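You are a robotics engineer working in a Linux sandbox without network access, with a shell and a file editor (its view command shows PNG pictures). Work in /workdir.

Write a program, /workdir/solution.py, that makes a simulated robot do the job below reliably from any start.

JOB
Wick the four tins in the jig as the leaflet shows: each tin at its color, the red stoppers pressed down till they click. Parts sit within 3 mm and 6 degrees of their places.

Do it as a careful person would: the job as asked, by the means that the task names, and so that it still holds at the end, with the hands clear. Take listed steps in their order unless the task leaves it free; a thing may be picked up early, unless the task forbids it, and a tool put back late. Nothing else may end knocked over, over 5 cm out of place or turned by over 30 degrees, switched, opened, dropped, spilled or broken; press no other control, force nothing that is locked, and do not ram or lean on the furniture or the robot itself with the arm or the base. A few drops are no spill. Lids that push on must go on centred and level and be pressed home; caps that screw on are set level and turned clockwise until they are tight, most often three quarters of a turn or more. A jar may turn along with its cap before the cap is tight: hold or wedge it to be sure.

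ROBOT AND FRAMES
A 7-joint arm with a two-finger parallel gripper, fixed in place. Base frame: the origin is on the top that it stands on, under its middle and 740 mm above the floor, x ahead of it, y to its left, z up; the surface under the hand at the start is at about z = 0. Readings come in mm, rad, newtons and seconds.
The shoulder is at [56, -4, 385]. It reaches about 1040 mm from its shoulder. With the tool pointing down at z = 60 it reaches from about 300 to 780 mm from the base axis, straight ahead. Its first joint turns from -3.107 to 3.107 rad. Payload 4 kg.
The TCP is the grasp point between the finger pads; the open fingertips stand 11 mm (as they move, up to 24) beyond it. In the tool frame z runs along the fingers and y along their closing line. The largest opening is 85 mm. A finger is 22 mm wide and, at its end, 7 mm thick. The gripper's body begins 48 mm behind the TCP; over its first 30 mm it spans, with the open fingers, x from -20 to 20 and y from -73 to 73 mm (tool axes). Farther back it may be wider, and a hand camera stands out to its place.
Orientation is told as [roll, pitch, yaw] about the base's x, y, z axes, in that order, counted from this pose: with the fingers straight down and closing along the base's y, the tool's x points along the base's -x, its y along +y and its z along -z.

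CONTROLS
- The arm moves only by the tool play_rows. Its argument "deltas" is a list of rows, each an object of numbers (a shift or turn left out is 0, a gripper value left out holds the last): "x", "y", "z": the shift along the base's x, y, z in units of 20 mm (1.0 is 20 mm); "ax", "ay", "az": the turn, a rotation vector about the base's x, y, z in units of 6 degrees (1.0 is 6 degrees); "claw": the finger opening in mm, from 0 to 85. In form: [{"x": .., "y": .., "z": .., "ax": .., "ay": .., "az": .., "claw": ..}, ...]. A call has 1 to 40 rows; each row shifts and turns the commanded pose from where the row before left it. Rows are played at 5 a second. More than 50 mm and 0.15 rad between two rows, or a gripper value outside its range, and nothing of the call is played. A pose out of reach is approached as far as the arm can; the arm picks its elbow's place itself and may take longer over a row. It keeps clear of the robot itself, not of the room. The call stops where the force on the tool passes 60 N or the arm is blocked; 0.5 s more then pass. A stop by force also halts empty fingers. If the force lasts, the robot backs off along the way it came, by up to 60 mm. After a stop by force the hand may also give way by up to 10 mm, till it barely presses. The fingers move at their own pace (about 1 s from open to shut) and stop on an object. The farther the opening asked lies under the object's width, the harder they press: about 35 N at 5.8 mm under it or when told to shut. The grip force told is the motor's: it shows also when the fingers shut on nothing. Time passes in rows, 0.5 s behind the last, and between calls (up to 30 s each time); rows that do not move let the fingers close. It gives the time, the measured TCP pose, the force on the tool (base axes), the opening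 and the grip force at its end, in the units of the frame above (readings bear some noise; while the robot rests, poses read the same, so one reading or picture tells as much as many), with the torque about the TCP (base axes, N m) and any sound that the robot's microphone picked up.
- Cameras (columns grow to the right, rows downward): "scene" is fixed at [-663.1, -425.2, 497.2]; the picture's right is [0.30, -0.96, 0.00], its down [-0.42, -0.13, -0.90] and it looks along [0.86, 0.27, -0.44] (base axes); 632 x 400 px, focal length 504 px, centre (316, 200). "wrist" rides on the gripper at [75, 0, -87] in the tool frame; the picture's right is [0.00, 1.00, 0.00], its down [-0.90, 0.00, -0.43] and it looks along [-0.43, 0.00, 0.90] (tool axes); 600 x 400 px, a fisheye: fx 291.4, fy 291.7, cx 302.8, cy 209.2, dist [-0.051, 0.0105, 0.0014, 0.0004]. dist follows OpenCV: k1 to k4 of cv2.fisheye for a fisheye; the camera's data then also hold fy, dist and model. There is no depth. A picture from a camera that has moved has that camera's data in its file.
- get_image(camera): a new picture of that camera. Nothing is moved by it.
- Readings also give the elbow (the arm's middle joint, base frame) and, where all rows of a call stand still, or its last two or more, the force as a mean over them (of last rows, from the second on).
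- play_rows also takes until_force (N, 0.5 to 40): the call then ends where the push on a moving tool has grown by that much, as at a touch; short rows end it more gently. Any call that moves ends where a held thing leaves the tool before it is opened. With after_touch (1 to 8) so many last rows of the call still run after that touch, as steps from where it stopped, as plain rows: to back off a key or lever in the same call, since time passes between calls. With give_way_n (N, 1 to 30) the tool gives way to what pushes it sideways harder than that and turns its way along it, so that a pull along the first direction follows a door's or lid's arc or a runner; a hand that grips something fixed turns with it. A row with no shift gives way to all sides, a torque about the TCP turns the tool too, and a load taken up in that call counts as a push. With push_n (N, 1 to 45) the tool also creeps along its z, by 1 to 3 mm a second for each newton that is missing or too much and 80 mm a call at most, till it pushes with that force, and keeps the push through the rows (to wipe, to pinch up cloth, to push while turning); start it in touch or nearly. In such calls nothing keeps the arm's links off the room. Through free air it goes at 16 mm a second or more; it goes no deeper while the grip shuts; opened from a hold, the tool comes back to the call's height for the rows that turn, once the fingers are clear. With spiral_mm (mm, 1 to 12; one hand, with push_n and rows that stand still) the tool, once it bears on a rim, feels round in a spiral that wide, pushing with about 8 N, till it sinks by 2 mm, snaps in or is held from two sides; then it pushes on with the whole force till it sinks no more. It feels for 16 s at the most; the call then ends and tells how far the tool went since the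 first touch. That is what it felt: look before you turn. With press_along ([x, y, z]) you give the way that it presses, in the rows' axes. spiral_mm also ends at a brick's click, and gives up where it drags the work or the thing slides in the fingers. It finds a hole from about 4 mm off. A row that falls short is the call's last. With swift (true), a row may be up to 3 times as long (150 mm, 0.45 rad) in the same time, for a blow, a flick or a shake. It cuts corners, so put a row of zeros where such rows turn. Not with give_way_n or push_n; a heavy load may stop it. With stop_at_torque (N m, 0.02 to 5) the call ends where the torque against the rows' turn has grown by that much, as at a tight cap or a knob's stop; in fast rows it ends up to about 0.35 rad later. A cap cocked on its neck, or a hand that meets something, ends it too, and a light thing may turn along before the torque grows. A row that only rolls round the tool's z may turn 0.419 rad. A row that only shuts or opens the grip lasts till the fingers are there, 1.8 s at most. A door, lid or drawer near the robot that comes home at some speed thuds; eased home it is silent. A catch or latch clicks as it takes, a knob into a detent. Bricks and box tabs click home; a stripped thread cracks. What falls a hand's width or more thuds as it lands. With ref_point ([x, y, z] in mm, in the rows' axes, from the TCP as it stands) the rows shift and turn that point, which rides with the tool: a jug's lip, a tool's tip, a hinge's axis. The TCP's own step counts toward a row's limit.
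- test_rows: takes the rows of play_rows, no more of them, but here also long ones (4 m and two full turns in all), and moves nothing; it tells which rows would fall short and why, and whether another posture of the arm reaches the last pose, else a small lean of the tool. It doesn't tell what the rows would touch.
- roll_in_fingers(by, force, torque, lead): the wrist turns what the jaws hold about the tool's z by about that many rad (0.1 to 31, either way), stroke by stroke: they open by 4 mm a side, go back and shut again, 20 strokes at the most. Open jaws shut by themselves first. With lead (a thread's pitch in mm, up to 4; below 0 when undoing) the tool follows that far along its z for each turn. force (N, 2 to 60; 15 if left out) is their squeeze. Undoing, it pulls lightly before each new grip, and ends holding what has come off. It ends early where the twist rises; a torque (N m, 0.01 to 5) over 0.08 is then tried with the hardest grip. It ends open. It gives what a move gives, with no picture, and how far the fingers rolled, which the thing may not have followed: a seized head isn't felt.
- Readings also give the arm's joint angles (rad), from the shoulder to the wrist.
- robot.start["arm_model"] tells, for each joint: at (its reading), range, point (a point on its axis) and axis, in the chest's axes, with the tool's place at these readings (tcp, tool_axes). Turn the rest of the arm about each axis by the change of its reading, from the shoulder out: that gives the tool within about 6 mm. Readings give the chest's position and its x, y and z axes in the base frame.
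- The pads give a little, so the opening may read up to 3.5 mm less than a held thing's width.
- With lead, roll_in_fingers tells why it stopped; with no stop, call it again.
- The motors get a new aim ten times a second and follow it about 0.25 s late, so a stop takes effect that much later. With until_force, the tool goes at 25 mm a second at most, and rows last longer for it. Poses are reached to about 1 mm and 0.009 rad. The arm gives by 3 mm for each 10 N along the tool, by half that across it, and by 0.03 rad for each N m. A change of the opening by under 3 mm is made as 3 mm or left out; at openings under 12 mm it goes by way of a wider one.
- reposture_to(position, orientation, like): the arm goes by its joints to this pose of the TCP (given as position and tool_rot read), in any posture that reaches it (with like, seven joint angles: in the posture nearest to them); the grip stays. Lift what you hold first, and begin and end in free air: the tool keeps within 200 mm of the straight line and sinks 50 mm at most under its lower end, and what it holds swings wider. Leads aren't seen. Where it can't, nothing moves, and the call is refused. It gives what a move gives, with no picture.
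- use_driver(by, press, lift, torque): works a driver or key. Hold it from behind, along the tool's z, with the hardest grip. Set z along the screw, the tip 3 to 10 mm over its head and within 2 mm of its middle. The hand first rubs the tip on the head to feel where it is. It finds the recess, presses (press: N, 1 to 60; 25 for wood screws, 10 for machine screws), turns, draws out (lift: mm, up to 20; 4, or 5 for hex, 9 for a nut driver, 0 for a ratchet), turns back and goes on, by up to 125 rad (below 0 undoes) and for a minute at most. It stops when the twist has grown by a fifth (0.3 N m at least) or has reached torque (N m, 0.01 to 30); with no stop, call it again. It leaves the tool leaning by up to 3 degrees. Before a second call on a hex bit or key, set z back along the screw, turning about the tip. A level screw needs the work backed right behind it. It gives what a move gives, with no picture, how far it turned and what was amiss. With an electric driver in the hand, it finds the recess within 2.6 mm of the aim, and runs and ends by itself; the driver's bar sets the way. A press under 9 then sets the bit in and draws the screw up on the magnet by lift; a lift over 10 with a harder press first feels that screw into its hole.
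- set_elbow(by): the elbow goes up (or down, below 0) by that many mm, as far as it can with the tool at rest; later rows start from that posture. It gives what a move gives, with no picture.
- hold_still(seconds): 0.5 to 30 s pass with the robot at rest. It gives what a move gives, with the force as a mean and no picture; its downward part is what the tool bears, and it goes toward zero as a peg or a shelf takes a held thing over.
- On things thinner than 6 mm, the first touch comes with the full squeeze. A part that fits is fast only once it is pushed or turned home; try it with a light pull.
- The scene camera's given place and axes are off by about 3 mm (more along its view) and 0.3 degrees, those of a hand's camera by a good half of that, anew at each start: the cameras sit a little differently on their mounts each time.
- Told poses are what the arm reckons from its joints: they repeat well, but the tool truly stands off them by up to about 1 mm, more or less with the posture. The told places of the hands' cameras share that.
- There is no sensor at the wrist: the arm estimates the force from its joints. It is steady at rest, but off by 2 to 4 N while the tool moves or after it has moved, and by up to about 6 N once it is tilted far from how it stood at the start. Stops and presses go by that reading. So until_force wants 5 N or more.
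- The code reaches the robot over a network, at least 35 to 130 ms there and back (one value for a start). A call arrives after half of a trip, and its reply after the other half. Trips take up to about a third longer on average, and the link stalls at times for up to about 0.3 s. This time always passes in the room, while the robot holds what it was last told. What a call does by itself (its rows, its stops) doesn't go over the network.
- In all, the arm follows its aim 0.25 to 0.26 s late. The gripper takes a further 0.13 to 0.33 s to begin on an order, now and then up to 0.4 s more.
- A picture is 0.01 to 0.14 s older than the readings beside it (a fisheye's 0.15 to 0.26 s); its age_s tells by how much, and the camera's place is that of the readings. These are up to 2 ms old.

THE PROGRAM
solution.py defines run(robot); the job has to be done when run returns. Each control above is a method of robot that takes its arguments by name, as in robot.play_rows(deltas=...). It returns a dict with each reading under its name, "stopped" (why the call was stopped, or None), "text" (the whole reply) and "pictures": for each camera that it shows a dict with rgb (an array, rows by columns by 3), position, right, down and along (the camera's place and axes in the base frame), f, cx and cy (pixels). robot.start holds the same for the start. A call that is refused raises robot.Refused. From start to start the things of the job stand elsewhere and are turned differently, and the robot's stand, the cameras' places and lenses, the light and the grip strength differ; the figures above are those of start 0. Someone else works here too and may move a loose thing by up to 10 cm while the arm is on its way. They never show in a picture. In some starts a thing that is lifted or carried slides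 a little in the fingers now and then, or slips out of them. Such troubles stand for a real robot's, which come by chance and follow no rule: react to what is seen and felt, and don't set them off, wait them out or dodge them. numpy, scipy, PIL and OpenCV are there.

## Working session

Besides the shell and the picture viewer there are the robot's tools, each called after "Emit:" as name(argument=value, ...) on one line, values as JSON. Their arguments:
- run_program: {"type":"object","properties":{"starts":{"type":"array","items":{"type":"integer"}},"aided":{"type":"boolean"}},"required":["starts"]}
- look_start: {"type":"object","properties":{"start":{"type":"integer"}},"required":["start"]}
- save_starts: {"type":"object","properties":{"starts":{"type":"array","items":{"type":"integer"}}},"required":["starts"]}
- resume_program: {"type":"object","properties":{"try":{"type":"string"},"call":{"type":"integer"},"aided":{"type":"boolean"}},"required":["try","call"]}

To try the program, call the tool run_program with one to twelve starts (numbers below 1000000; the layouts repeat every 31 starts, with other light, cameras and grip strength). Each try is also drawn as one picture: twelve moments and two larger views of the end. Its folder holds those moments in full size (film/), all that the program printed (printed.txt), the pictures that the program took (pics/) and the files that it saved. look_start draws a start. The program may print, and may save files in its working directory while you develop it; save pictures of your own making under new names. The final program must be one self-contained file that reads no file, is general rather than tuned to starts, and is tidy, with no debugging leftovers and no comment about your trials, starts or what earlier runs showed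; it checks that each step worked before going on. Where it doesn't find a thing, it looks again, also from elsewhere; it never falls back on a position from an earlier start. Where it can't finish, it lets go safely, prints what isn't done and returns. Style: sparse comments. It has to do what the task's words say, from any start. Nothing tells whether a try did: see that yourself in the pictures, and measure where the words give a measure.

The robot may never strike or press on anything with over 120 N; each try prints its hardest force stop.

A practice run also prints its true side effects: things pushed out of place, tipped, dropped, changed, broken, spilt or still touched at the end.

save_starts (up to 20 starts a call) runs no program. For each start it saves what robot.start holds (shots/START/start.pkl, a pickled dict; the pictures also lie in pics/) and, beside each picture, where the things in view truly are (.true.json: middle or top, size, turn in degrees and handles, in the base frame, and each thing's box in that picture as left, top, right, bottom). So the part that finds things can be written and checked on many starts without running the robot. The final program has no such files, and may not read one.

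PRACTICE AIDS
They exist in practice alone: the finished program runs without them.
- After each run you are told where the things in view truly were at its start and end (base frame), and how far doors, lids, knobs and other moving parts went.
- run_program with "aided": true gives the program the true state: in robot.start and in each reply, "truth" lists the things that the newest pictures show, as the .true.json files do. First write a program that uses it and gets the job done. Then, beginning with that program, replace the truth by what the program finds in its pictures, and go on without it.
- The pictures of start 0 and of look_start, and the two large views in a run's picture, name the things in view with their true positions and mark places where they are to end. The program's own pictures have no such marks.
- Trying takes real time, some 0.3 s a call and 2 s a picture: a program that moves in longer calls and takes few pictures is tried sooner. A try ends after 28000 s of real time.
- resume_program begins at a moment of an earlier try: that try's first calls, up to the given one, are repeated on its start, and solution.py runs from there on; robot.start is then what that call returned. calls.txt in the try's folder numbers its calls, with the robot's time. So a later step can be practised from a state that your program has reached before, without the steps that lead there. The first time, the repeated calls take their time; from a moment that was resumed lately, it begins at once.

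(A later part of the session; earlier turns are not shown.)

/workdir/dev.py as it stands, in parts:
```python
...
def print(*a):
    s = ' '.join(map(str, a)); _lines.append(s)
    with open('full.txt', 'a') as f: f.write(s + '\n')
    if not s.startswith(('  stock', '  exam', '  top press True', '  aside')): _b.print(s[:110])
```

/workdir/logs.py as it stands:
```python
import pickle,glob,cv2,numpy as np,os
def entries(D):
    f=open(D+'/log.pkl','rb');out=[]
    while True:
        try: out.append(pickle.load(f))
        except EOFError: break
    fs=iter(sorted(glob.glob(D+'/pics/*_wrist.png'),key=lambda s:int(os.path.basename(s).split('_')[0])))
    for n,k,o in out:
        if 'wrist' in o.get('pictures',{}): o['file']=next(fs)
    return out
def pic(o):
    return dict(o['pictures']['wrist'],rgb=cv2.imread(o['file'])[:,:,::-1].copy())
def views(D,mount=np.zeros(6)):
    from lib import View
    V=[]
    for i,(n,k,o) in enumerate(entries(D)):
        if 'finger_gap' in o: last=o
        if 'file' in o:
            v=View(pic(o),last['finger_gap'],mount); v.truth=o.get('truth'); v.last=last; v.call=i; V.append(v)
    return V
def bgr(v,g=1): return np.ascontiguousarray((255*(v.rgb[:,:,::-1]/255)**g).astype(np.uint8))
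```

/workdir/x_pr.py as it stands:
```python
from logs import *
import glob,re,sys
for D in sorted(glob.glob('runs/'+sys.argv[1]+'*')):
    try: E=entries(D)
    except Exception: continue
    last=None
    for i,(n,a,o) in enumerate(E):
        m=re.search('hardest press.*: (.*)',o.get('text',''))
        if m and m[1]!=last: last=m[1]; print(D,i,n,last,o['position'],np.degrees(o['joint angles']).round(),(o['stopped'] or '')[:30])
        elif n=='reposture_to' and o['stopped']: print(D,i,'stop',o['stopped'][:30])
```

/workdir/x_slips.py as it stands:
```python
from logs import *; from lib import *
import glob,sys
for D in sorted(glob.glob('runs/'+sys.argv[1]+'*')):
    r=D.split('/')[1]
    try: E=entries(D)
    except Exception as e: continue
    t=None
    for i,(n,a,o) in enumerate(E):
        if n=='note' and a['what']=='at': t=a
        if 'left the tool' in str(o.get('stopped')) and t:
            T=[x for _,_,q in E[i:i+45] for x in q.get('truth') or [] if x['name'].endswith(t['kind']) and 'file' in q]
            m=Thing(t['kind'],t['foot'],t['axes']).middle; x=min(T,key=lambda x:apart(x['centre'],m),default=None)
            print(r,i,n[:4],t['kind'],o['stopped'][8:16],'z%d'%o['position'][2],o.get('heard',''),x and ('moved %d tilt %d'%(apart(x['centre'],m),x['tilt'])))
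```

Emit:
run_program(starts=[142,143,144,145,147,148,149,150,151,152], aided=true)

```text
start 142: the program ran to its end; ended at 805 s after 568 calls; force stops 0; side effects: none; picture: runs/025_start142/film.png
truly, at the start (base frame, mm): teal tin middle [625.0, 165.0, 21.0], turned 37.0 degrees; waxed wick middle [610.0, 36.0, 37.0], turned 128.0 degrees; wick bar middle [379.0, -277.0, 6.0], turned 128.0 degrees; pink tin middle [623.0, 419.0, 21.0], turned 177.0 degrees; waxed wick middle [563.0, -15.0, 37.0], turned 72.0 degrees; wick bar middle [178.0, -217.0, 6.0], turned -61.0 degrees; yellow tin middle [755.0, 144.0, 21.0], turned 118.0 degrees; waxed wick middle [494.0, 1.0, 41.0], turned -135.0 degrees; wick bar middle [233.0, -128.0, 6.0], turned -76.0 degrees; blue tin middle [474.0, 290.0, 21.0], turned 22.0 degrees; waxed wick middle [422.0, 10.0, 37.0], turned 110.0 degrees; wick bar middle [341.0, -351.0, 6.0], turned -119.0 degrees; red wick stopper middle [382.0, -85.0, 7.0], turned 10.0 degrees; red wick stopper middle [343.0, -59.0, 7.0], turned -171.0 degrees; red wick stopper middle [511.0, -67.0, 7.0], turned -35.0 degrees; red wick stopper middle [419.0, -162.0, 7.0], turned 97.0 degrees
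truly, at the end (base frame, mm): teal tin middle [515.0, 186.0, 29.0], turned 37.0 degrees; waxed wick middle [452.0, 122.0, 49.0], turned 144.0 degrees; wick bar middle [325.0, -6.0, 51.0], turned 135.0 degrees; pink tin middle [452.0, 122.0, 29.0], turned 154.0 degrees; waxed wick middle [388.0, 58.0, 49.0], turned 89.0 degrees; wick bar middle [452.0, 122.0, 51.0], turned -46.0 degrees; yellow tin middle [388.0, 58.0, 29.0], turned 103.0 degrees; wick bar middle [516.0, 185.0, 51.0], turned -45.0 degrees; blue tin middle [324.0, -6.0, 29.0], turned -15.0 degrees; waxed wick middle [515.0, 185.0, 49.0], turned 127.0 degrees; wick bar middle [389.0, 58.0, 51.0], turned -45.0 degrees; red wick stopper middle [325.0, -6.0, 64.0], turned 22.0 degrees; red wick stopper middle [515.0, 185.0, 64.0], turned -125.0 degrees; red wick stopper middle [388.0, 58.0, 64.0], turned -7.0 degrees; red wick stopper middle [452.0, 122.0, 64.0], turned 128.0 degrees; wick rest middle [511.0, 19.0, 4.0], turned -135.0 degrees
  over stopper d0.9 s0.30
  stopper dz 2.3 [0. 0.] tilt 12
All four tins are wicked.

start 143: the program ran to its end; ended at 901 s after 631 calls; force stops 0; side effects: none; picture: runs/025_start143/film.png
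truly, at the start (base frame, mm): teal tin middle [384.0, 483.0, 21.0], turned -161.0 degrees; waxed wick middle [337.0, 385.0, 37.0], turned 160.0 degrees; wick bar middle [335.0, -102.0, 6.0], turned 41.0 degrees; pink tin middle [325.0, 687.0, 21.0], turned -125.0 degrees; waxed wick middle [446.0, 406.0, 37.0], turned -136.0 degrees; wick bar middle [553.0, -22.0, 6.0], turned -81.0 degrees; yellow tin middle [478.0, 582.0, 21.0], turned 133.0 degrees; waxed wick middle [339.0, 281.0, 37.0], turned -122.0 degrees; wick bar middle [469.0, -9.0, 6.0], turned 22.0 degrees; blue tin middle [165.0, 556.0, 21.0], turned 112.0 degrees; waxed wick middle [341.0, 193.0, 37.0], turned 40.0 degrees; wick bar middle [152.0, 123.0, 6.0], turned -98.0 degrees; red wick stopper middle [341.0, 121.0, 7.0], turned 128.0 degrees; red wick stopper middle [238.0, 40.0, 7.0], turned -25.0 degrees; red wick stopper middle [453.0, 209.0, 7.0], turned 73.0 degrees; red wick stopper middle [367.0, 15.0, 7.0], turned -124.0 degrees
truly, at the end (base frame, mm): teal tin middle [283.0, 395.0, 29.0], turned -169.0 degrees; waxed wick middle [283.0, 396.0, 49.0], turned 162.0 degrees; wick bar middle [283.0, 124.0, 51.0], turned -179.0 degrees; pink tin middle [284.0, 305.0, 29.0], turned 153.0 degrees; waxed wick middle [283.0, 215.0, 49.0], turned -134.0 degrees; wick bar middle [283.0, 305.0, 51.0], turned 0.0 degrees; yellow tin middle [282.0, 216.0, 29.0], turned 111.0 degrees; wick bar middle [282.0, 215.0, 51.0], turned -180.0 degrees; blue tin middle [283.0, 125.0, 29.0], turned 59.0 degrees; waxed wick middle [284.0, 306.0, 49.0], turned 63.0 degrees; wick bar middle [283.0, 395.0, 51.0], turned -180.0 degrees; red wick stopper middle [284.0, 305.0, 64.0], turned 158.0 degrees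; red wick stopper middle [283.0, 396.0, 64.0], turned 66.0 degrees; red wick stopper middle [283.0, 215.0, 64.0], turned 91.0 degrees; red wick stopper middle [284.0, 125.0, 64.0], turned -95.0 degrees; wick rest middle [398.0, 275.0, 4.0], turned -90.0 degrees
  early bar [152. 123.   0.] 10 None
All four tins are wicked.

start 144: the program ran to its end; ended at 822 s after 615 calls; force stops 0; side effects: none; picture: runs/025_start144/film.png
truly, at the start (base frame, mm): teal tin middle [422.0, 390.0, 21.0], turned -78.0 degrees; waxed wick middle [357.0, 383.0, 37.0], turned -118.0 degrees; wick bar middle [172.0, 68.0, 6.0], turned -173.0 degrees; pink tin middle [128.0, 553.0, 21.0], turned -70.0 degrees; waxed wick middle [337.0, 241.0, 37.0], turned -57.0 degrees; wick bar middle [136.0, -144.0, 6.0], turned 161.0 degrees; yellow tin middle [392.0, 523.0, 21.0], turned -26.0 degrees; waxed wick middle [459.0, 188.0, 37.0], turned -13.0 degrees; wick bar middle [320.0, -104.0, 6.0], turned 109.0 degrees; blue tin middle [242.0, 469.0, 21.0], turned -162.0 degrees; waxed wick middle [426.0, 108.0, 37.0], turned -164.0 degrees; wick bar middle [455.0, -111.0, 6.0], turned 121.0 degrees; red wick stopper middle [343.0, 152.0, 7.0], turned -114.0 degrees; red wick stopper middle [326.0, 4.0, 7.0], turned 111.0 degrees; red wick stopper middle [391.0, 73.0, 7.0], turned -107.0 degrees; red wick stopper middle [414.0, -4.0, 7.0], turned 77.0 degrees
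truly, at the end (base frame, mm): teal tin middle [283.0, 346.0, 29.0], turned -64.0 degrees; waxed wick middle [283.0, 76.0, 49.0], turned -155.0 degrees; wick bar middle [283.0, 346.0, 51.0], turned -180.0 degrees; pink tin middle [283.0, 255.0, 29.0], turned -122.0 degrees; waxed wick middle [283.0, 345.0, 49.0], turned -41.0 degrees; wick bar middle [283.0, 255.0, 51.0], turned 180.0 degrees; yellow tin middle [283.0, 166.0, 29.0], turned -40.0 degrees; waxed wick middle [283.0, 256.0, 49.0], turned 12.0 degrees; wick bar middle [283.0, 166.0, 51.0], turned 180.0 degrees; blue tin middle [283.0, 75.0, 29.0], turned 145.0 degrees; waxed wick middle [283.0, 166.0, 49.0], turned -151.0 degrees; wick bar middle [283.0, 75.0, 51.0], turned -180.0 degrees; red wick stopper middle [283.0, 345.0, 64.0], turned -82.0 degrees; red wick stopper middle [283.0, 256.0, 64.0], turned 157.0 degrees; red wick stopper middle [283.0, 76.0, 64.0], turned -89.0 degrees; red wick stopper middle [283.0, 166.0, 64.0], turned 120.0 degrees
  early bar [172.  68.   0.] 5 18
  at bar d1.2 s0.31
  tin dz 6.3 [0. 0.] tilt 6
  tin dz 6.5 [0. 0.] tilt 6
  tin dz 6.4 [1.2 0. ] tilt 6
All four tins are wicked.

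start 145: the program ran to its end; ended at 844 s after 587 calls; force stops 0; side effects: none; picture: runs/025_start145/film.png
truly, at the start (base frame, mm): teal tin middle [413.0, 532.0, 21.0], turned 141.0 degrees; waxed wick middle [365.0, 452.0, 37.0], turned 55.0 degrees; wick bar middle [100.0, 248.0, 6.0], turned -7.0 degrees; pink tin middle [328.0, 753.0, 21.0], turned -53.0 degrees; waxed wick middle [448.0, 415.0, 37.0], turned -4.0 degrees; wick bar middle [455.0, -24.0, 6.0], turned 87.0 degrees; yellow tin middle [338.0, 636.0, 21.0], turned -141.0 degrees; waxed wick middle [360.0, 311.0, 37.0], turned -174.0 degrees; wick bar middle [253.0, 39.0, 6.0], turned 117.0 degrees; blue tin middle [145.0, 526.0, 21.0], turned -48.0 degrees; waxed wick middle [455.0, 317.0, 37.0], turned -140.0 degrees; wick bar middle [365.0, 71.0, 6.0], turned -82.0 degrees; red wick stopper middle [360.0, 211.0, 7.0], turned -88.0 degrees; red wick stopper middle [394.0, 158.0, 7.0], turned -68.0 degrees; red wick stopper middle [428.0, 230.0, 7.0], turned -106.0 degrees; red wick stopper middle [449.0, 171.0, 7.0], turned -141.0 degrees
truly, at the end (base frame, mm): teal tin middle [283.0, 496.0, 29.0], turned 156.0 degrees; wick bar middle [284.0, 495.0, 51.0], turned -180.0 degrees; pink tin middle [282.0, 405.0, 29.0], turned -61.0 degrees; waxed wick middle [283.0, 406.0, 49.0], turned 10.0 degrees; wick bar middle [283.0, 316.0, 51.0], turned -180.0 degrees; yellow tin middle [283.0, 316.0, 29.0], turned -148.0 degrees; waxed wick middle [283.0, 226.0, 49.0], turned -175.0 degrees; wick bar middle [283.0, 406.0, 51.0], turned 0.0 degrees; blue tin middle [283.0, 225.0, 29.0], turned -85.0 degrees; waxed wick middle [284.0, 316.0, 49.0], turned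 -116.0 degrees; wick bar middle [283.0, 225.0, 51.0], turned 0.0 degrees; red wick stopper middle [283.0, 406.0, 64.0], turned -67.0 degrees; red wick stopper middle [283.0, 226.0, 64.0], turned -46.0 degrees; red wick stopper middle [284.0, 316.0, 64.0], turned -84.0 degrees; red wick stopper middle [284.0, 496.0, 64.0], turned -113.0 degrees; wick rest middle [398.0, 375.0, 4.0], turned -90.0 degrees
  tin dz 4.4 [0. 0.] tilt -15
  tin dz 4.1 [0. 0.] tilt -15
  tin dz -2.0 [1.2 0. ] tilt -15
  post bar d1.4 s0.38
All four tins are wicked.

start 147: the program ran to its end; ended at 833 s after 572 calls; force stops 0; side effects: none; picture: runs/025_start147/film.png
truly, at the start (base frame, mm): teal tin middle [351.0, 566.0, 21.0], turned -77.0 degrees; waxed wick middle [392.0, 488.0, 37.0], turned 152.0 degrees; wick bar middle [425.0, 67.0, 6.0], turned 38.0 degrees; pink tin middle [117.0, 735.0, 21.0], turned 160.0 degrees; waxed wick middle [292.0, 381.0, 37.0], turned 34.0 degrees; wick bar middle [158.0, 33.0, 6.0], turned 126.0 degrees; yellow tin middle [409.0, 664.0, 21.0], turned -67.0 degrees; waxed wick middle [385.0, 271.0, 37.0], turned 169.0 degrees; wick bar middle [255.0, 103.0, 6.0], turned 60.0 degrees; blue tin middle [225.0, 636.0, 21.0], turned 43.0 degrees; waxed wick middle [347.0, 316.0, 41.0], turned -89.0 degrees; wick bar middle [295.0, -15.0, 6.0], turned -58.0 degrees; red wick stopper middle [328.0, 187.0, 7.0], turned -12.0 degrees; red wick stopper middle [337.0, 268.0, 7.0], turned -91.0 degrees
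truly, at the end (base frame, mm): teal tin middle [233.0, 496.0, 29.0], turned -62.0 degrees; waxed wick middle [234.0, 496.0, 49.0], turned 162.0 degrees; wick bar middle [234.0, 225.0, 51.0], turned 0.0 degrees; pink tin middle [233.0, 405.0, 29.0], turned 122.0 degrees; wick bar middle [233.0, 496.0, 51.0], turned 179.0 degrees; yellow tin middle [233.0, 314.0, 29.0], turned -49.0 degrees; waxed wick middle [233.0, 315.0, 49.0], turned -165.0 degrees; wick bar middle [233.0, 315.0, 51.0], turned 0.0 degrees; blue tin middle [233.0, 225.0, 29.0], turned 12.0 degrees; waxed wick middle [232.0, 405.0, 49.0], turned -79.0 degrees; wick bar middle [233.0, 405.0, 51.0], turned 0.0 degrees; red wick stopper middle [234.0, 496.0, 64.0], turned 67.0 degrees; red wick stopper middle [233.0, 225.0, 64.0], turned 12.0 degrees; red wick stopper middle [232.0, 405.0, 64.0], turned -151.0 degrees; red wick stopper middle [233.0, 315.0, 64.0], turned -82.0 degrees; wick rest middle [346.0, 391.0, 4.0], turned -89.0 degrees
truly, parts that move: light switch rocker turns from -7 (shut) to 7 (open) degrees: 7 at the start, 7 to 7 on the way, 7 at the end
  tin dz 4.3 [0. 0.] tilt -8
  tin dz 3.2 [0. 0.] tilt -8
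All four tins are wicked.

start 148: the program ran to its end; ended at 842 s after 601 calls; force stops 0; side effects: none; picture: runs/025_start148/film.png
truly, at the start (base frame, mm): teal tin middle [405.0, 541.0, 21.0], turned -57.0 degrees; waxed wick middle [349.0, 470.0, 37.0], turned -173.0 degrees; wick bar middle [363.0, 30.0, 6.0], turned 86.0 degrees; pink tin middle [206.0, 748.0, 21.0], turned -128.0 degrees; waxed wick middle [398.0, 400.0, 41.0], turned -90.0 degrees; wick bar middle [190.0, -46.0, 6.0], turned -152.0 degrees; yellow tin middle [357.0, 656.0, 21.0], turned -120.0 degrees; waxed wick middle [450.0, 330.0, 37.0], turned 90.0 degrees; wick bar middle [429.0, 149.0, 6.0], turned 105.0 degrees; blue tin middle [172.0, 516.0, 21.0], turned 149.0 degrees; waxed wick middle [442.0, 278.0, 37.0], turned 104.0 degrees; wick bar middle [309.0, 71.0, 6.0], turned -102.0 degrees; red wick stopper middle [336.0, 260.0, 7.0], turned -71.0 degrees; red wick stopper middle [255.0, 108.0, 7.0], turned -18.0 degrees; red wick stopper middle [363.0, 214.0, 7.0], turned -108.0 degrees; red wick stopper middle [383.0, 127.0, 7.0], turned 176.0 degrees
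truly, at the end (base frame, mm): teal tin middle [283.0, 495.0, 29.0], turned -72.0 degrees; waxed wick middle [283.0, 315.0, 49.0], turned -173.0 degrees; wick bar middle [282.0, 315.0, 51.0], turned 180.0 degrees; pink tin middle [283.0, 405.0, 29.0], turned -121.0 degrees; waxed wick middle [284.0, 405.0, 49.0], turned -82.0 degrees; wick bar middle [284.0, 495.0, 51.0], turned -180.0 degrees; yellow tin middle [282.0, 315.0, 29.0], turned -128.0 degrees; waxed wick middle [284.0, 496.0, 49.0], turned 114.0 degrees; wick bar middle [284.0, 404.0, 51.0], turned -180.0 degrees; blue tin middle [283.0, 225.0, 29.0], turned 119.0 degrees; waxed wick middle [284.0, 225.0, 49.0], turned 114.0 degrees; wick bar middle [283.0, 225.0, 51.0], turned 0.0 degrees; red wick stopper middle [284.0, 496.0, 64.0], turned -38.0 degrees; red wick stopper middle [284.0, 405.0, 64.0], turned 11.0 degrees; red wick stopper middle [283.0, 315.0, 64.0], turned -85.0 degrees; red wick stopper middle [284.0, 225.0, 64.0], turned -159.0 degrees
  tin dz 5.8 [0. 0.] tilt -11
  tin dz 5.5 [0. 0.] tilt -11
  bar dz -2.8 [0. 0.] tilt -2
  bar dz -3.4 [0. 0.] tilt -2
  righting bar [-0.9 -0.5  2.6] 5 0
  at bar d0.9 s0.36
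  bar dz 3.0 [0. 0.] tilt 0
  post bar d2.4 s0.47
All four tins are wicked.

start 149: the program ran to its end; ended at 1201 s after 818 calls; force stops 0; side effects: none; picture: runs/025_start149/film.png
truly, at the start (base frame, mm): teal tin middle [359.0, 445.0, 21.0], turned -69.0 degrees; waxed wick middle [286.0, 328.0, 37.0], turned 97.0 degrees; wick bar middle [299.0, 97.0, 6.0], turned -92.0 degrees; pink tin middle [108.0, 583.0, 21.0], turned 143.0 degrees; waxed wick middle [356.0, 142.0, 37.0], turned 48.0 degrees; wick bar middle [330.0, -9.0, 6.0], turned 1.0 degrees; yellow tin middle [325.0, 551.0, 21.0], turned -20.0 degrees; waxed wick middle [313.0, 259.0, 37.0], turned 70.0 degrees; wick bar middle [352.0, -98.0, 6.0], turned 19.0 degrees; blue tin middle [223.0, 537.0, 21.0], turned 179.0 degrees; waxed wick middle [410.0, 290.0, 37.0], turned 163.0 degrees; wick bar middle [247.0, -30.0, 6.0], turned 90.0 degrees; red wick stopper middle [411.0, 157.0, 7.0], turned -100.0 degrees; red wick stopper middle [294.0, 162.0, 7.0], turned -108.0 degrees; red wick stopper middle [385.0, 62.0, 7.0], turned -114.0 degrees; red wick stopper middle [420.0, 12.0, 7.0], turned 139.0 degrees
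truly, at the end (base frame, mm): teal tin middle [233.0, 395.0, 29.0], turned -38.0 degrees; waxed wick middle [233.0, 305.0, 49.0], turned 100.0 degrees; wick bar middle [233.0, 396.0, 51.0], turned 0.0 degrees; pink tin middle [233.0, 305.0, 29.0], turned 120.0 degrees; waxed wick middle [233.0, 396.0, 49.0], turned 125.0 degrees; wick bar middle [234.0, 126.0, 51.0], turned 0.0 degrees; yellow tin middle [233.0, 215.0, 29.0], turned -27.0 degrees; waxed wick middle [234.0, 126.0, 49.0], turned 72.0 degrees; wick bar middle [234.0, 216.0, 51.0], turned 0.0 degrees; blue tin middle [233.0, 126.0, 29.0], turned 134.0 degrees; waxed wick middle [234.0, 217.0, 49.0], turned 170.0 degrees; wick bar middle [233.0, 305.0, 51.0], turned 179.0 degrees; red wick stopper middle [233.0, 305.0, 64.0], turned -73.0 degrees; red wick stopper middle [234.0, 126.0, 64.0], turned 158.0 degrees; red wick stopper middle [234.0, 217.0, 64.0], turned -176.0 degrees; lower mold half middle [437.0, -305.0, 17.0], turned -90.0 degrees
  at wick d0.2 s0.39
  over stopper d2.3 s0.41
  top press False tilt 12
  post stopper d9.1 s0.26
Looking again: the stopper is not at its seat.
  stands? bar 0.49 [2.3 7.8 0.5] 5
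  stands? bar 0.47 [2.2 8.8 0. ] 0
  righting bar [2.1 8.6 0. ] 0 -6
Looking again: no stopper was found within reach.
  stands? bar 0.52 [0.6 0.1 0.9] 5
Looking again: no stopper was found within reach.
Stopped: the arm cannot get there.
Not done: stopper at pocket 4

start 150: the program ran to its end; ended at 1148 s after 784 calls; force stops 0; side effects: none; picture: runs/025_start150/film.png
truly, at the start (base frame, mm): teal tin middle [403.0, 460.0, 21.0], turned -90.0 degrees; waxed wick middle [404.0, 383.0, 37.0], turned -28.0 degrees; wick bar middle [402.0, -187.0, 6.0], turned -170.0 degrees; pink tin middle [308.0, 629.0, 21.0], turned 7.0 degrees; waxed wick middle [446.0, 359.0, 37.0], turned 52.0 degrees; wick bar middle [453.0, -103.0, 6.0], turned -177.0 degrees; yellow tin middle [455.0, 552.0, 21.0], turned -26.0 degrees; waxed wick middle [348.0, 154.0, 37.0], turned 98.0 degrees; wick bar middle [254.0, -38.0, 6.0], turned 99.0 degrees; blue tin middle [156.0, 419.0, 21.0], turned 123.0 degrees; waxed wick middle [437.0, 248.0, 37.0], turned 108.0 degrees; wick bar middle [338.0, 7.0, 6.0], turned -115.0 degrees; red wick stopper middle [339.0, 104.0, 7.0], turned -11.0 degrees; red wick stopper middle [423.0, 66.0, 7.0], turned -169.0 degrees; red wick stopper middle [439.0, 111.0, 7.0], turned -139.0 degrees; red wick stopper middle [405.0, -57.0, 7.0], turned 94.0 degrees
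truly, at the end (base frame, mm): teal tin middle [283.0, 396.0, 29.0], turned -83.0 degrees; waxed wick middle [283.0, 306.0, 49.0], turned -26.0 degrees; wick bar middle [283.0, 216.0, 51.0], turned 180.0 degrees; pink tin middle [283.0, 306.0, 29.0], turned -15.0 degrees; waxed wick middle [283.0, 216.0, 49.0], turned 47.0 degrees; wick bar middle [284.0, 126.0, 51.0], turned -180.0 degrees; yellow tin middle [283.0, 216.0, 29.0], turned -34.0 degrees; waxed wick middle [283.0, 126.0, 49.0], turned 100.0 degrees; wick bar middle [284.0, 398.0, 51.0], turned -178.0 degrees; blue tin middle [283.0, 125.0, 29.0], turned 83.0 degrees; waxed wick middle [283.0, 397.0, 49.0], turned 133.0 degrees; wick bar middle [283.0, 306.0, 51.0], turned 0.0 degrees; red wick stopper middle [283.0, 397.0, 64.0], turned 30.0 degrees; red wick stopper middle [283.0, 216.0, 64.0], turned -134.0 degrees; red wick stopper middle [283.0, 306.0, 64.0], turned -102.0 degrees; red wick stopper middle [283.0, 126.0, 64.0], turned 133.0 degrees
  bar dz -3.1 [0. 0.] tilt 0
  SWING STOP the held thing left the tool; the commanded pose is now the measured one [291.6   2.8 174.7]
Looking again: the arm stopped (the held thing left the tool; the commanded pose is now the measured one).
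All four tins are wicked.

start 151: the program ran to its end; ended at 977 s after 660 calls; force stops 0; side effects: none; picture: runs/025_start151/film.png
truly, at the start (base frame, mm): teal tin middle [422.0, 509.0, 21.0], turned 83.0 degrees; waxed wick middle [358.0, 493.0, 37.0], turned 154.0 degrees; wick bar middle [317.0, 61.0, 6.0], turned -162.0 degrees; pink tin middle [188.0, 587.0, 21.0], turned 64.0 degrees; waxed wick middle [449.0, 415.0, 37.0], turned -42.0 degrees; wick bar middle [227.0, -50.0, 6.0], turned -151.0 degrees; yellow tin middle [406.0, 701.0, 21.0], turned 167.0 degrees; waxed wick middle [352.0, 305.0, 37.0], turned 85.0 degrees; wick bar middle [188.0, 32.0, 6.0], turned -65.0 degrees; blue tin middle [276.0, 581.0, 21.0], turned 92.0 degrees; waxed wick middle [463.0, 280.0, 37.0], turned 95.0 degrees; wick bar middle [373.0, -46.0, 6.0], turned -143.0 degrees; red wick stopper middle [343.0, 259.0, 7.0], turned 159.0 degrees; red wick stopper middle [411.0, 119.0, 7.0], turned -17.0 degrees; red wick stopper middle [456.0, 236.0, 7.0], turned -2.0 degrees; red wick stopper middle [340.0, 125.0, 7.0], turned -148.0 degrees
truly, at the end (base frame, mm): teal tin middle [283.0, 446.0, 29.0], turned 91.0 degrees; waxed wick middle [283.0, 264.0, 49.0], turned 141.0 degrees; wick bar middle [284.0, 174.0, 51.0], turned -179.0 degrees; pink tin middle [282.0, 355.0, 29.0], turned 38.0 degrees; waxed wick middle [283.0, 354.0, 49.0], turned -27.0 degrees; wick bar middle [283.0, 353.0, 51.0], turned 14.0 degrees; yellow tin middle [284.0, 265.0, 29.0], turned -111.0 degrees; waxed wick middle [284.0, 174.0, 49.0], turned 73.0 degrees; wick bar middle [283.0, 445.0, 51.0], turned -2.0 degrees; blue tin middle [283.0,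 175.0, 29.0], turned 63.0 degrees; waxed wick middle [284.0, 445.0, 49.0], turned 124.0 degrees; wick bar middle [284.0, 264.0, 51.0], turned 0.0 degrees; red wick stopper middle [284.0, 445.0, 64.0], turned -173.0 degrees; red wick stopper middle [284.0, 174.0, 64.0], turned 2.0 degrees; red wick stopper middle [283.0, 264.0, 64.0], turned 22.0 degrees; red wick stopper middle [283.0, 354.0, 64.0], turned -103.0 degrees
truly, parts that move: light switch rocker turns from -7 (shut) to 7 (open) degrees: 7 at the start, 7 to 7 on the way, 7 at the end
  at tin d8.8 s0.11
Looking again: the tin is no longer where it was.
  way [5, 5, 5, 6]
  post stopper d2.2 s0.55
  over stopper d0.6 s0.28
All four tins are wicked.

start 152: the program ran to its end; ended at 1725 s after 1139 calls; force stops 0; side effects: none; picture: runs/025_start152/film.png
truly, at the start (base frame, mm): teal tin middle [467.0, -59.0, 21.0], turned -154.0 degrees; waxed wick middle [484.0, -155.0, 37.0], turned -99.0 degrees; wick bar middle [60.0, -185.0, 6.0], turned -129.0 degrees; pink tin middle [425.0, 225.0, 21.0], turned 9.0 degrees; waxed wick middle [363.0, -147.0, 37.0], turned -106.0 degrees; wick bar middle [80.0, -412.0, 6.0], turned -98.0 degrees; yellow tin middle [618.0, -16.0, 21.0], turned -154.0 degrees; waxed wick middle [363.0, -265.0, 37.0], turned -145.0 degrees; wick bar middle [-44.0, -180.0, 6.0], turned 110.0 degrees; blue tin middle [485.0, 86.0, 21.0], turned -153.0 degrees; waxed wick middle [317.0, -246.0, 41.0], turned -135.0 degrees; wick bar middle [-43.0, -266.0, 6.0], turned -59.0 degrees; red wick stopper middle [287.0, -195.0, 7.0], turned 157.0 degrees; red wick stopper middle [118.0, -315.0, 7.0], turned -151.0 degrees; red wick stopper middle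 [249.0, -292.0, 7.0], turned -38.0 degrees; red wick stopper middle [286.0, -437.0, 7.0], turned 10.0 degrees
truly, at the end (base frame, mm): teal tin middle [374.0, -27.0, 29.0], turned -146.0 degrees; waxed wick middle [375.0, -28.0, 49.0], turned -83.0 degrees; wick bar middle [310.0, -91.0, 51.0], turned -45.0 degrees; pink tin middle [310.0, -90.0, 29.0], turned -24.0 degrees; waxed wick middle [246.0, -155.0, 49.0], turned -157.0 degrees; wick bar middle [182.0, -218.0, 51.0], turned -45.0 degrees; yellow tin middle [247.0, -154.0, 29.0], turned 162.0 degrees; waxed wick middle [309.0, -91.0, 49.0], turned -123.0 degrees; wick bar middle [374.0, -28.0, 51.0], turned 135.0 degrees; blue tin middle [183.0, -218.0, 29.0], turned 132.0 degrees; wick bar middle [246.0, -155.0, 51.0], turned 135.0 degrees; red wick stopper middle [309.0, -91.0, 64.0], turned -173.0 degrees; red wick stopper middle [182.0, -219.0, 64.0], turned -113.0 degrees; red wick stopper middle [246.0, -155.0, 64.0], turned -23.0 degrees; red wick stopper middle [375.0, -28.0, 64.0], turned 180.0 degrees; wick rest middle [370.0, -193.0, 4.0], turned -135.0 degrees
Looking again: the arm stopped (stopped in row 17: the force on the tool changed by as much as was asked; the 
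  SWING STOP the held thing left the tool; the commanded pose is now the measured one [ 347.3 -235.3  194.9]
Looking again: the arm stopped (the held thing left the tool; the commanded pose is now the measured one).
  refused 2 [ -8.  30.   0. 134. -74. -28.  27.] [-29.  42.   0. 101. -44.  56. 135.] [ 450. -199.  195.] [520
  at stopper d2.9 s0.61
  refused 2 [ 23.  42.   0. 129. -78. -41.  13.] [ -2.  37.   0. 106.   7.  37. -86.] [516. -22. 165.] [506. -
  refused 1 [ 23.  42.   0. 129. -78. -41.  13.] [  12.   37.    0.  114.   48.   32. -118.] [516. -22. 165.] 
  refused 0 [ 23.  42.   0. 129. -78. -41.  13.] [  18.   38.    0.  121.   76.   33. -142.] [516. -22. 165.] 
  refused 0 [  18.   38.    0.  121.   76.   33. -142.] [  12.   37.    0.  114.   48.   32. -118.] [513. -26.
  refused 1 [  12.   37.    0.  114.   48.   32. -118.] [ -2.  37.   0. 106.   7.  37. -86.] [511. -29. 165.] 
  refused 0 [  12.   37.    0.  114.   48.   32. -118.] [  5.  36.   0. 109.  25.  34. -99.] [511. -29. 165.] 
  refused 0 [  5.  36.   0. 109.  25.  34. -99.] [ -2.  37.   0. 106.   7.  37. -86.] [508. -32. 165.] [506. -
  refused 2 [ -2.  37.   0. 106.   7.  37. -86.] [-30.  42.   0. 112. -59.  43. -40.] [506. -35. 165.] [515. -
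  refused 1 [ -2.  37.   0. 106.   7.  37. -86.] [-16.  39.   0. 104. -25.  41. -66.] [506. -35. 165.] [511. -
  refused 0 [ -2.  37.   0. 106.   7.  37. -86.] [ -9.  38.   0. 104.  -9.  40. -76.] [506. -35. 165.] [508. -
  refused 0 [ -9.  38.   0. 104.  -9.  40. -76.] [-16.  39.   0. 104. -25.  41. -66.] [508. -39. 165.] [511. -
  refused 1 [-16.  39.   0. 104. -25.  41. -66.] [-30.  42.   0. 112. -59.  43. -40.] [511. -42. 165.] [515. -
  refused 0 [-16.  39.   0. 104. -25.  41. -66.] [-23.  40.   0. 107. -41.  42. -54.] [511. -42. 165.] [513. -
  refused 0 [-23.  40.   0. 107. -41.  42. -54.] [-30.  42.   0. 112. -59.  43. -40.] [513. -46. 165.] [515. -
Looking again: no stopper was found within reach.
All four tins are wicked.
```

```bash
cd /workdir; cat x_trace.py; python3 x_pr.py 025; python3 x_slips.py 025; cat runs/025_start149/full.txt; cat > x_tags.py <<'E'
from logs import *; import sys
E=entries('runs/'+sys.argv[1])
print(' '.join('%d:%s'%(i,'-'.join(map(str,k['tag'][:3])) if k['tag'][0]!='cal' else 'cal') for i,(n,k,o) in enumerate(E) if n=='tag' and k['tag'][0] in sys.argv[2:]))
E
python3 x_tags.py 025_start149 over post tour; python3 x_tags.py 025_start151 over post tour
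```

```text
import sys; from logs import *
from lib import *
D=sys.argv[1]; E=entries('runs/'+D)
if len(sys.argv)==2:
    print(' '.join('%d:%s'%(i,''.join(str(x)[:4] for x in a['tag'][:3] if not hasattr(x,'shape'))) for i,(n,a,o) in enumerate(E) if n=='tag' and a['tag'][0] in('pre','over','tour'))); sys.exit()
lo,hi=int(sys.argv[2]),int(sys.argv[3]); pos=(0,0)
for i,(n,a,o) in enumerate(E):
    if 'position' in o: pos=o['position']
    if not lo<=i<=hi or n=='hold_still': continue
    if n=='tag': print(i,a['tag'])
    elif n=='note': print(i,'note',a['what'],a['foot'].round(1),round(bearing(a['axes'][:,0]),1),'ref',a['ref'].round(1),round(bearing(a['ref_axes'][:,0]),1),round(a['score'],2))
    elif n=='get_image': print('   ',o['file'].split('/')[-1][:4],[(t['name'][-4:],[int(x) for x in t['centre']],int(t['yaw']),t['tilt']) for t in o.get('truth') or [] if apart(t['centre'],pos)<60])
    else: print(i,n[:4],len(a.get('deltas',[])),a.get('until_force',''),a.get('deltas',[{}])[0].get('claw',''),o['position'],np.degrees(o['tool_rot']).round(0),o['contact_force'],o['finger_gap'],o.get('heard',''),(o['stopped'] or '')[:40])
runs/025_start150 495 stop the held thing left the tool; 
runs/025_start152 809 stop the held thing left the tool; 
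025_start150 495 repo bar  thing l z174 thud moved 66 tilt 180
025_start152 809 repo stopper  thing l z194 thud moved 240 tilt 0
  stock 16 / 16 min 0.47
  at wick d0.2 s0.39
  over stopper d2.3 s0.41
  top press False tilt 12
  post stopper d9.1 s0.26
Looking again: the stopper is not at its seat.
  stands? bar 0.49 [2.3 7.8 0.5] 5
  stands? bar 0.47 [2.2 8.8 0. ] 0
  stock 1 / 2 min 0.49 bar[236. 404.  51.] l4
  stock 1 / 2 min 0.46 bar[236. 404.  51.] l0
  righting bar [2.1 8.6 0. ] 0 -6
Looking again: no stopper was found within reach.
  stands? bar 0.52 [0.6 0.1 0.9] 5
  stock 0 / 1 min 1.00
  stock 0 / 1 min 1.00
Looking again: no stopper was found within reach.
  stock 0 / 1 min 1.00
Stopped: the arm cannot get there.
Not done: stopper at pocket 4
1:tour 56:over-tin 64:post-tin-0 97:over-tin 105:post-tin-1 136:over-tin 144:post-tin-2 175:over-tin 183:post-tin-3 215:over-wick 223:post-wick-0 255:over-wick 263:post-wick-1 295:over-wick 303:post-wick-2 334:over-wick 342:post-wick-3 374:over-bar 382:post-bar-0 413:over-bar 421:post-bar-1 453:over-bar 461:post-bar-2 492:over-bar 500:post-bar-3 532:over-stopper 545:post-stopper-0 576:over-stopper 584:post-stopper-1 617:over-stopper 630:post-stopper-2 661:over-stopper 683:post-stopper-3 693:tour 810:over-bar 818:post-bar-3 828:tour 929:tour
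1:tour 64:over-tin 72:post-tin-0 105:over-tin 113:post-tin-1 141:tour 227:over-tin 235:post-tin-2 266:over-tin 274:post-tin-3 305:over-wick 313:post-wick-0 344:over-wick 352:post-wick-1 384:over-wick 392:post-wick-2 424:over-wick 432:post-wick-3 464:over-bar 472:post-bar-0 503:over-bar 511:post-bar-1 542:over-bar 550:post-bar-2 586:over-bar 594:post-bar-3 626:over-stopper 639:post-stopper-0 672:over-stopper 683:post-stopper-1 715:over-stopper 727:post-stopper-2 760:over-stopper 787:post-stopper-3
```

```bash
cd /workdir && python3 x_trace.py 025_start149 648 692 | cut -c1-250
```

```text
    572_ [('pper', [294, 162, 7], -108, 0)]
649 play 2   [297.0, 162.8, 125.0] [   0.   -8. -180.] [-0.5, 2.5, -1.6] 28.4  
650 note pre [294.  162.9   0. ] 0.0 ref [294.4 163.1   0. ] 0.0 0.73
651 play 1   [297.9, 163.0, 125.2] [   0.  -12. -180.] [-0.3, 2.9, -2.6] 28.4  
652 play 20 12  [298.0, 162.8, 28.8] [   0.  -12. -180.] [-0.3, 3.5, -0.8] 28.4  
653 ('at', 'stopper')
    577_ [('pper', [294, 162, 7], -108, 0)]
656 note at [293.2 162.8   0. ] 0.0 ref [294.  162.9   0. ] 0.0 0.68
657 play 1  0.0 [298.0, 162.8, 28.9] [   0.  -12. -180.] [-0.3, 3.7, -0.8] 13.2  
658 play 5   [298.1, 162.9, 166.4] [   0.  -12. -180.] [-1.2, 3.0, -1.3] 13.2  
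659 repo 0   [236.3, 399.6, 164.6] [  -0.  -12. -135.] [1.5, 0.8, -0.1] 13.2  
660 play 2   [236.5, 399.1, 124.4] [  -0.  -12. -135.] [-0.5, 2.2, 0.3] 13.2  
661 ('over', 'stopper')
    583_ [(' tin', [233, 395, 29], -36, 0), (' bar', [234, 397, 51], -1, 0), ('wick', [233, 397, 50], 119, 12), ('pper', [233, 396, 103], -67, 1)]
664 note over [231.4 394.9  94.7] 44.9 ref [233.  396.2  97.2] 44.9 0.43
665 play 1   [236.3, 399.3, 125.2] [  -0.  -12. -135.] [-0.1, 2.8, 0.0] 13.2  
666 play 19 6  [237.0, 399.4, 85.8] [  -0.  -12. -135.] [0.2, 3.1, -0.3] 14.8  stopped in row 18: the force on the tool
667 play 3   [237.0, 399.1, 85.6] [  -0.  -12. -135.] [0.5, 3.8, 4.4] 14.8  
668 play 2   [236.9, 399.0, 85.5] [  -0.  -12. -135.] [0.8, 3.5, 8.5] 14.8  
669 play 2   [236.9, 399.0, 85.4] [  -0.  -12. -135.] [0.6, 2.7, 12.4] 14.8  
670 play 2   [236.7, 398.8, 84.8] [  -0.  -12. -135.] [0.7, 3.2, 17.9] 14.8  
671 play 2   [236.6, 398.6, 84.5] [  -1.  -12. -135.] [1.3, 2.7, 21.7] 14.8  
672 play 5   [237.6, 399.5, 86.0] [  -0.  -12. -135.] [0.3, 2.9, -1.9] 14.8  
673 play 1  28.0 [237.6, 399.5, 85.9] [  -0.  -12. -135.] [0.6, 2.9, -1.9] 28.0  
674 play 1   [229.1, 391.2, 99.9] [  -0.  -12. -135.] [0.7, 4.1, -2.4] 28.0  
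675 play 1  7.0 [229.3, 391.5, 100.2] [  -0.  -12. -135.] [0.5, 4.0, -2.6] 8.0  
676 play 1   [229.5, 391.8, 96.1] [  -0.  -12. -135.] [-0.7, 2.8, -1.9] 8.0  
677 play 3   [229.3, 391.6, 94.1] [  -0.  -12. -135.] [0.2, 4.1, -0.6] 8.0  
678 play 2   [228.8, 390.3, 90.6] [  -0.  -12. -135.] [-0.3, 3.4, -1.0] 8.0  
679 play 2   [229.5, 392.4, 96.5] [  -0.  -12. -135.] [-1.3, 4.0, -3.2] 8.0  
680 play 1   [230.2, 392.4, 101.3] [  -0.  -12. -135.] [0.9, 2.7, -3.0] 8.0  
681 play 1  28.0 [229.4, 392.1, 101.3] [  -0.  -12. -135.] [0.3, 2.7, -2.3] 28.0  
682 play 1   [230.1, 392.1, 129.9] [  -0.  -12. -135.] [-0.2, 2.2, -0.9] 28.0  
683 ('post', 'stopper', 3)
684 play 2   [197.5, 424.0, 130.1] [   0.  -12. -135.] [2.2, 2.3, -1.1] 28.0  
    605_ [(' tin', [233, 395, 29], -37, 0), (' bar', [235, 404, 51], -6, 0), ('wick', [235, 402, 50], 125, 16), ('pper', [237, 381, 22], 48, 143)]
687 play 4   [260.6, 360.4, 130.7] [  -0.  -12. -135.] [-0.5, 1.8, -0.9] 28.0  
    608_ [(' tin', [233, 395, 29], -37, 0), (' bar', [235, 404, 51], -6, 0), ('wick', [235, 402, 50], 125, 16), ('pper', [237, 381, 22], 48, 143)]
690 play 2   [229.7, 392.5, 130.5] [   0.  -12. -135.] [0.5, 2.8, -1.1] 28.0  
691 note post [228.  388.4  54.8] 179.6 ref [233.4 395.8  57. ] -180.0 0.26
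692 play 2   [229.5, 392.3, 165.7] [  -0.  -12. -135.] [0.6, 3.0, -2.7] 28.0  
```

```bash
cd /workdir && cat > x_hist.py <<'E'
# x_hist.py RUN kind x y : history of the thing near a place
from logs import *; import sys
E=entries('runs/'+sys.argv[1]); p=np.array(sys.argv[3:5],float); last=None
for i,(n,k,o) in enumerate(E):
    for t in o.get('truth') or []:
        if n=='get_image' and t['name'].endswith(sys.argv[2]) and np.hypot(*(t['centre'][:2]-p))<20:
            s=(t['centre'],t['yaw'],t['tilt'])
            if s!=last: print(i,s)
            last=s
E
python3 x_hist.py 025_start151 bar 283 354; python3 x_trace.py 025_start151 705 736 | cut -c1-250
```

```text
544 ([283.0, 354.0, 103.0], 0.0, 0)
553 ([283.0, 354.0, 51.0], 0.0, 0)
730 ([283.0, 353.0, 51.0], 14.0, 0)
705 play 1  29.0 [346.0, 121.9, 125.0] [  0.   0. 165.] [-1.5, 0.0, 0.5] 27.5  
706 play 20 12  [346.0, 121.6, 27.1] [  0.   0. 165.] [-1.2, 0.9, -0.5] 27.5  
707 ('at', 'stopper')
    631_ [('pper', [340, 125, 7], -148, 0)]
710 note at [339.1 123.6   0. ] 0.0 ref [339.6 123.7   0. ] 0.0 0.68
711 play 1  0.0 [345.9, 121.6, 27.4] [  0.   0. 165.] [-1.3, 0.8, -0.5] 13.6  
712 play 5   [345.9, 122.0, 165.4] [  0.   0. 165.] [-0.7, -0.5, 1.6] 13.6  
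713 repo 0   [288.5, 357.9, 164.7] [  -0.   -0. -150.] [-1.4, 2.2, 0.5] 13.6  
714 play 2   [289.3, 356.6, 124.6] [  -0.   -0. -150.] [-1.5, 2.6, 1.6] 13.6  
715 ('over', 'stopper')
    638_ [(' tin', [283, 356, 29], 40, 0), ('wick', [283, 355, 49], -26, 0), (' bar', [283, 354, 51], 0, 0), ('pper', [283, 353, 104], -103, 1)]
718 note over [283.1 353.7  99.3] 44.8 ref [283.3 353.4  96.8] 44.8 0.38
719 play 1   [289.2, 356.7, 124.5] [  -0.   -0. -150.] [-1.6, 2.3, 1.2] 13.6  
720 play 19 6  [289.7, 357.3, 84.9] [  -0.   -0. -150.] [-0.4, 1.4, 3.4] 16.0  stopped in row 18: the force on the tool
721 play 3   [289.2, 357.4, 84.4] [  -0.    0. -150.] [0.7, 2.4, 8.2] 16.0  
722 play 2   [289.5, 357.3, 84.0] [  -0.    0. -150.] [0.5, 2.2, 12.1] 16.0  
723 play 2   [289.5, 357.2, 83.2] [  -0.    0. -150.] [0.9, 1.0, 14.5] 16.0 snap 
724 play 3   [289.4, 357.0, 84.4] [  -0.   -0. -150.] [0.6, 1.7, 1.4] 16.0  
725 play 1  28.0 [289.5, 357.1, 84.4] [  -0.   -0. -150.] [0.6, 1.8, 1.5] 27.5  
726 play 2   [289.1, 357.3, 130.4] [  -0.    0. -150.] [1.1, 1.5, 2.6] 27.5  
727 ('post', 'stopper', 2)
728 play 2   [266.0, 396.1, 128.9] [   0.   -0. -150.] [0.0, 0.5, 0.1] 27.5  
    649_ [(' tin', [283, 446, 29], 91, 0), (' tin', [282, 355, 29], 38, 0), ('wick', [283, 354, 49], -27, 0), (' bar', [283, 353, 51], 14, 0), (' bar', [283, 445, 51], 0, 0), ('wick', [284, 445, 49], 124, 0), ('pper', [283, 354, 64], -103, 0)]
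731 play 4   [312.0, 318.0, 130.0] [  -0.   -0. -150.] [-1.5, 0.7, 1.5] 27.5  
    652_ [(' tin', [282, 355, 29], 38, 0), ('wick', [283, 354, 49], -27, 0), (' bar', [283, 353, 51], 14, 0), (' tin', [284, 265, 29], -111, 0), ('pper', [283, 354, 64], -103, 0)]
734 play 2   [289.6, 357.0, 129.3] [  -0.   -0. -150.] [0.0, 0.3, 0.4] 27.5  
735 note post [283.1 353.   57. ] -180.0 ref [283.2 354.2  57. ] -180.0 0.56
736 play 1  29.0 [289.3, 356.9, 130.0] [  -0.   -0. -150.] [0.1, -0.1, -0.2] 27.5  
```

```bash
cd /workdir && python3 x_hist.py 025_start149 wick 233 396; python3 x_hist.py 025_start149 bar 233 396; python3 x_hist.py 025_start149 tin 233 396; python3 x_trace.py 025_start149 334 351 | cut -c1-220;  python3 x_trace.py 025_start149 490 509 | cut -c1-220
```

```text
336 ([233.0, 396.0, 97.0], 87.0, 0)
345 ([233.0, 396.0, 49.0], 88.0, 0)
503 ([233.0, 397.0, 50.0], 119.0, 12)
686 ([235.0, 402.0, 50.0], 125.0, 16)
806 ([235.0, 403.0, 50.0], 125.0, 16)
812 ([235.0, 403.0, 50.0], 124.0, 14)
821 ([233.0, 396.0, 49.0], 125.0, 2)
494 ([234.0, 396.0, 103.0], 0.0, 0)
503 ([234.0, 397.0, 51.0], -1.0, 0)
686 ([235.0, 404.0, 51.0], -6.0, 0)
806 ([236.0, 404.0, 51.0], -6.0, 1)
812 ([235.0, 404.0, 52.0], -5.0, 1)
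821 ([233.0, 396.0, 51.0], 0.0, 0)
177 ([233.0, 395.0, 51.0], -62.0, 0)
186 ([233.0, 395.0, 29.0], -62.0, 0)
503 ([233.0, 395.0, 29.0], -36.0, 0)
686 ([233.0, 395.0, 29.0], -37.0, 0)
806 ([233.0, 396.0, 29.0], -37.0, 1)
812 ([233.0, 395.0, 29.0], -38.0, 0)
334 ('over', 'wick')
    308_ [(' tin', [233, 395, 29], -62, 0), ('wick', [233, 396, 97], 87, 0)]
337 note over [232.7 394.7  56.8] 37.6 ref [233.4 395.7  59.8] 37.6 0.45
338 play 1   [233.5, 395.9, 138.7] [   0.    0. -120.] [-1.2, 0.8, 0.2] 2.4  
339 play 23 6  [233.4, 396.3, 90.8] [   0.    0. -120.] [-1.5, 1.7, 0.9] 2.4  stopped in row 23: the force on the tool
340 play 1  14.4 [233.4, 396.2, 90.7] [   0.    0. -120.] [-1.5, 1.9, 0.1] 14.0  
341 play 2   [233.5, 396.1, 130.1] [   0.    0. -120.] [0.2, 2.1, -0.6] 14.0  
342 ('post', 'wick', 3)
343 play 2   [194.5, 418.7, 130.5] [   0.    0. -120.] [0.8, 1.5, -1.0] 14.0  
    315_ [(' tin', [233, 395, 29], -62, 0), ('wick', [233, 396, 49], 88, 0)]
346 play 4   [272.7, 373.7, 129.9] [  -0.    0. -120.] [-1.6, 2.5, -2.5] 14.0  
    318_ [(' tin', [233, 395, 29], -62, 0), ('wick', [233, 396, 49], 88, 0)]
349 play 2   [234.0, 395.9, 129.9] [   0.    0. -120.] [0.8, 1.2, -1.1] 14.0  
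350 note post [233.7 396.1  12. ] -180.0 ref [233.4 395.8  12. ] -180.0 0.61
351 play 1  29.0 [233.7, 395.5, 129.9] [   0.    0. -120.] [1.1, 1.7, -1.1] 28.8  
490 repo 0   [233.6, 398.6, 164.5] [ -0. -16. -90.] [-0.6, 1.4, -0.7] 79.9  
491 play 2   [234.0, 398.9, 114.1] [ -0. -16. -90.] [-2.2, 2.8, -0.5] 79.9  
492 ('over', 'bar')
    441_ [(' tin', [233, 395, 29], -62, 0), (' bar', [234, 396, 103], 0, 0), ('wick', [233, 396, 49], 88, 0)]
495 note over [234.1 396.1  97.7] 179.4 ref [233.6 396.   97.2] 179.8 0.48
496 play 1   [233.7, 398.5, 114.8] [ -0. -16. -90.] [-2.5, 2.8, -0.2] 79.9  
497 play 24 6  [233.9, 398.7, 62.2] [ -0. -16. -90.] [0.4, 2.3, 0.1] 79.9  stopped in row 24: the force on the tool
498 play 1  85.0 [233.9, 398.7, 62.1] [ -0. -16. -90.] [-0.8, 2.0, -0.1] 85.3  
499 play 3   [234.1, 398.6, 130.0] [ -0. -16. -90.] [-1.8, 2.2, -1.9] 85.3  
500 ('post', 'bar', 3)
501 play 2   [188.6, 398.8, 130.3] [ -0. -16. -90.] [-0.1, 2.7, -0.9] 85.3  
    448_ [(' tin', [233, 395, 29], -36, 0), (' bar', [234, 397, 51], -1, 0), ('wick', [233, 397, 50], 119, 12)]
504 play 3   [279.3, 398.1, 130.5] [ -0. -16. -90.] [-2.5, 2.0, -1.7] 85.3  
    451_ [(' tin', [233, 395, 29], -36, 0), (' bar', [234, 397, 51], -1, 0), ('wick', [233, 397, 50], 119, 12)]
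507 play 2   [232.9, 398.5, 130.1] [  0. -16. -90.] [-0.4, 1.2, -0.5] 85.3  
508 note post [234.2 397.4  45. ] 179.2 ref [233.4 395.8  45. ] -180.0 0.54
509 play 1  29.0 [233.2, 398.5, 129.8] [  0. -16. -90.] [-0.3, 1.3, -0.4] 29.3  
```

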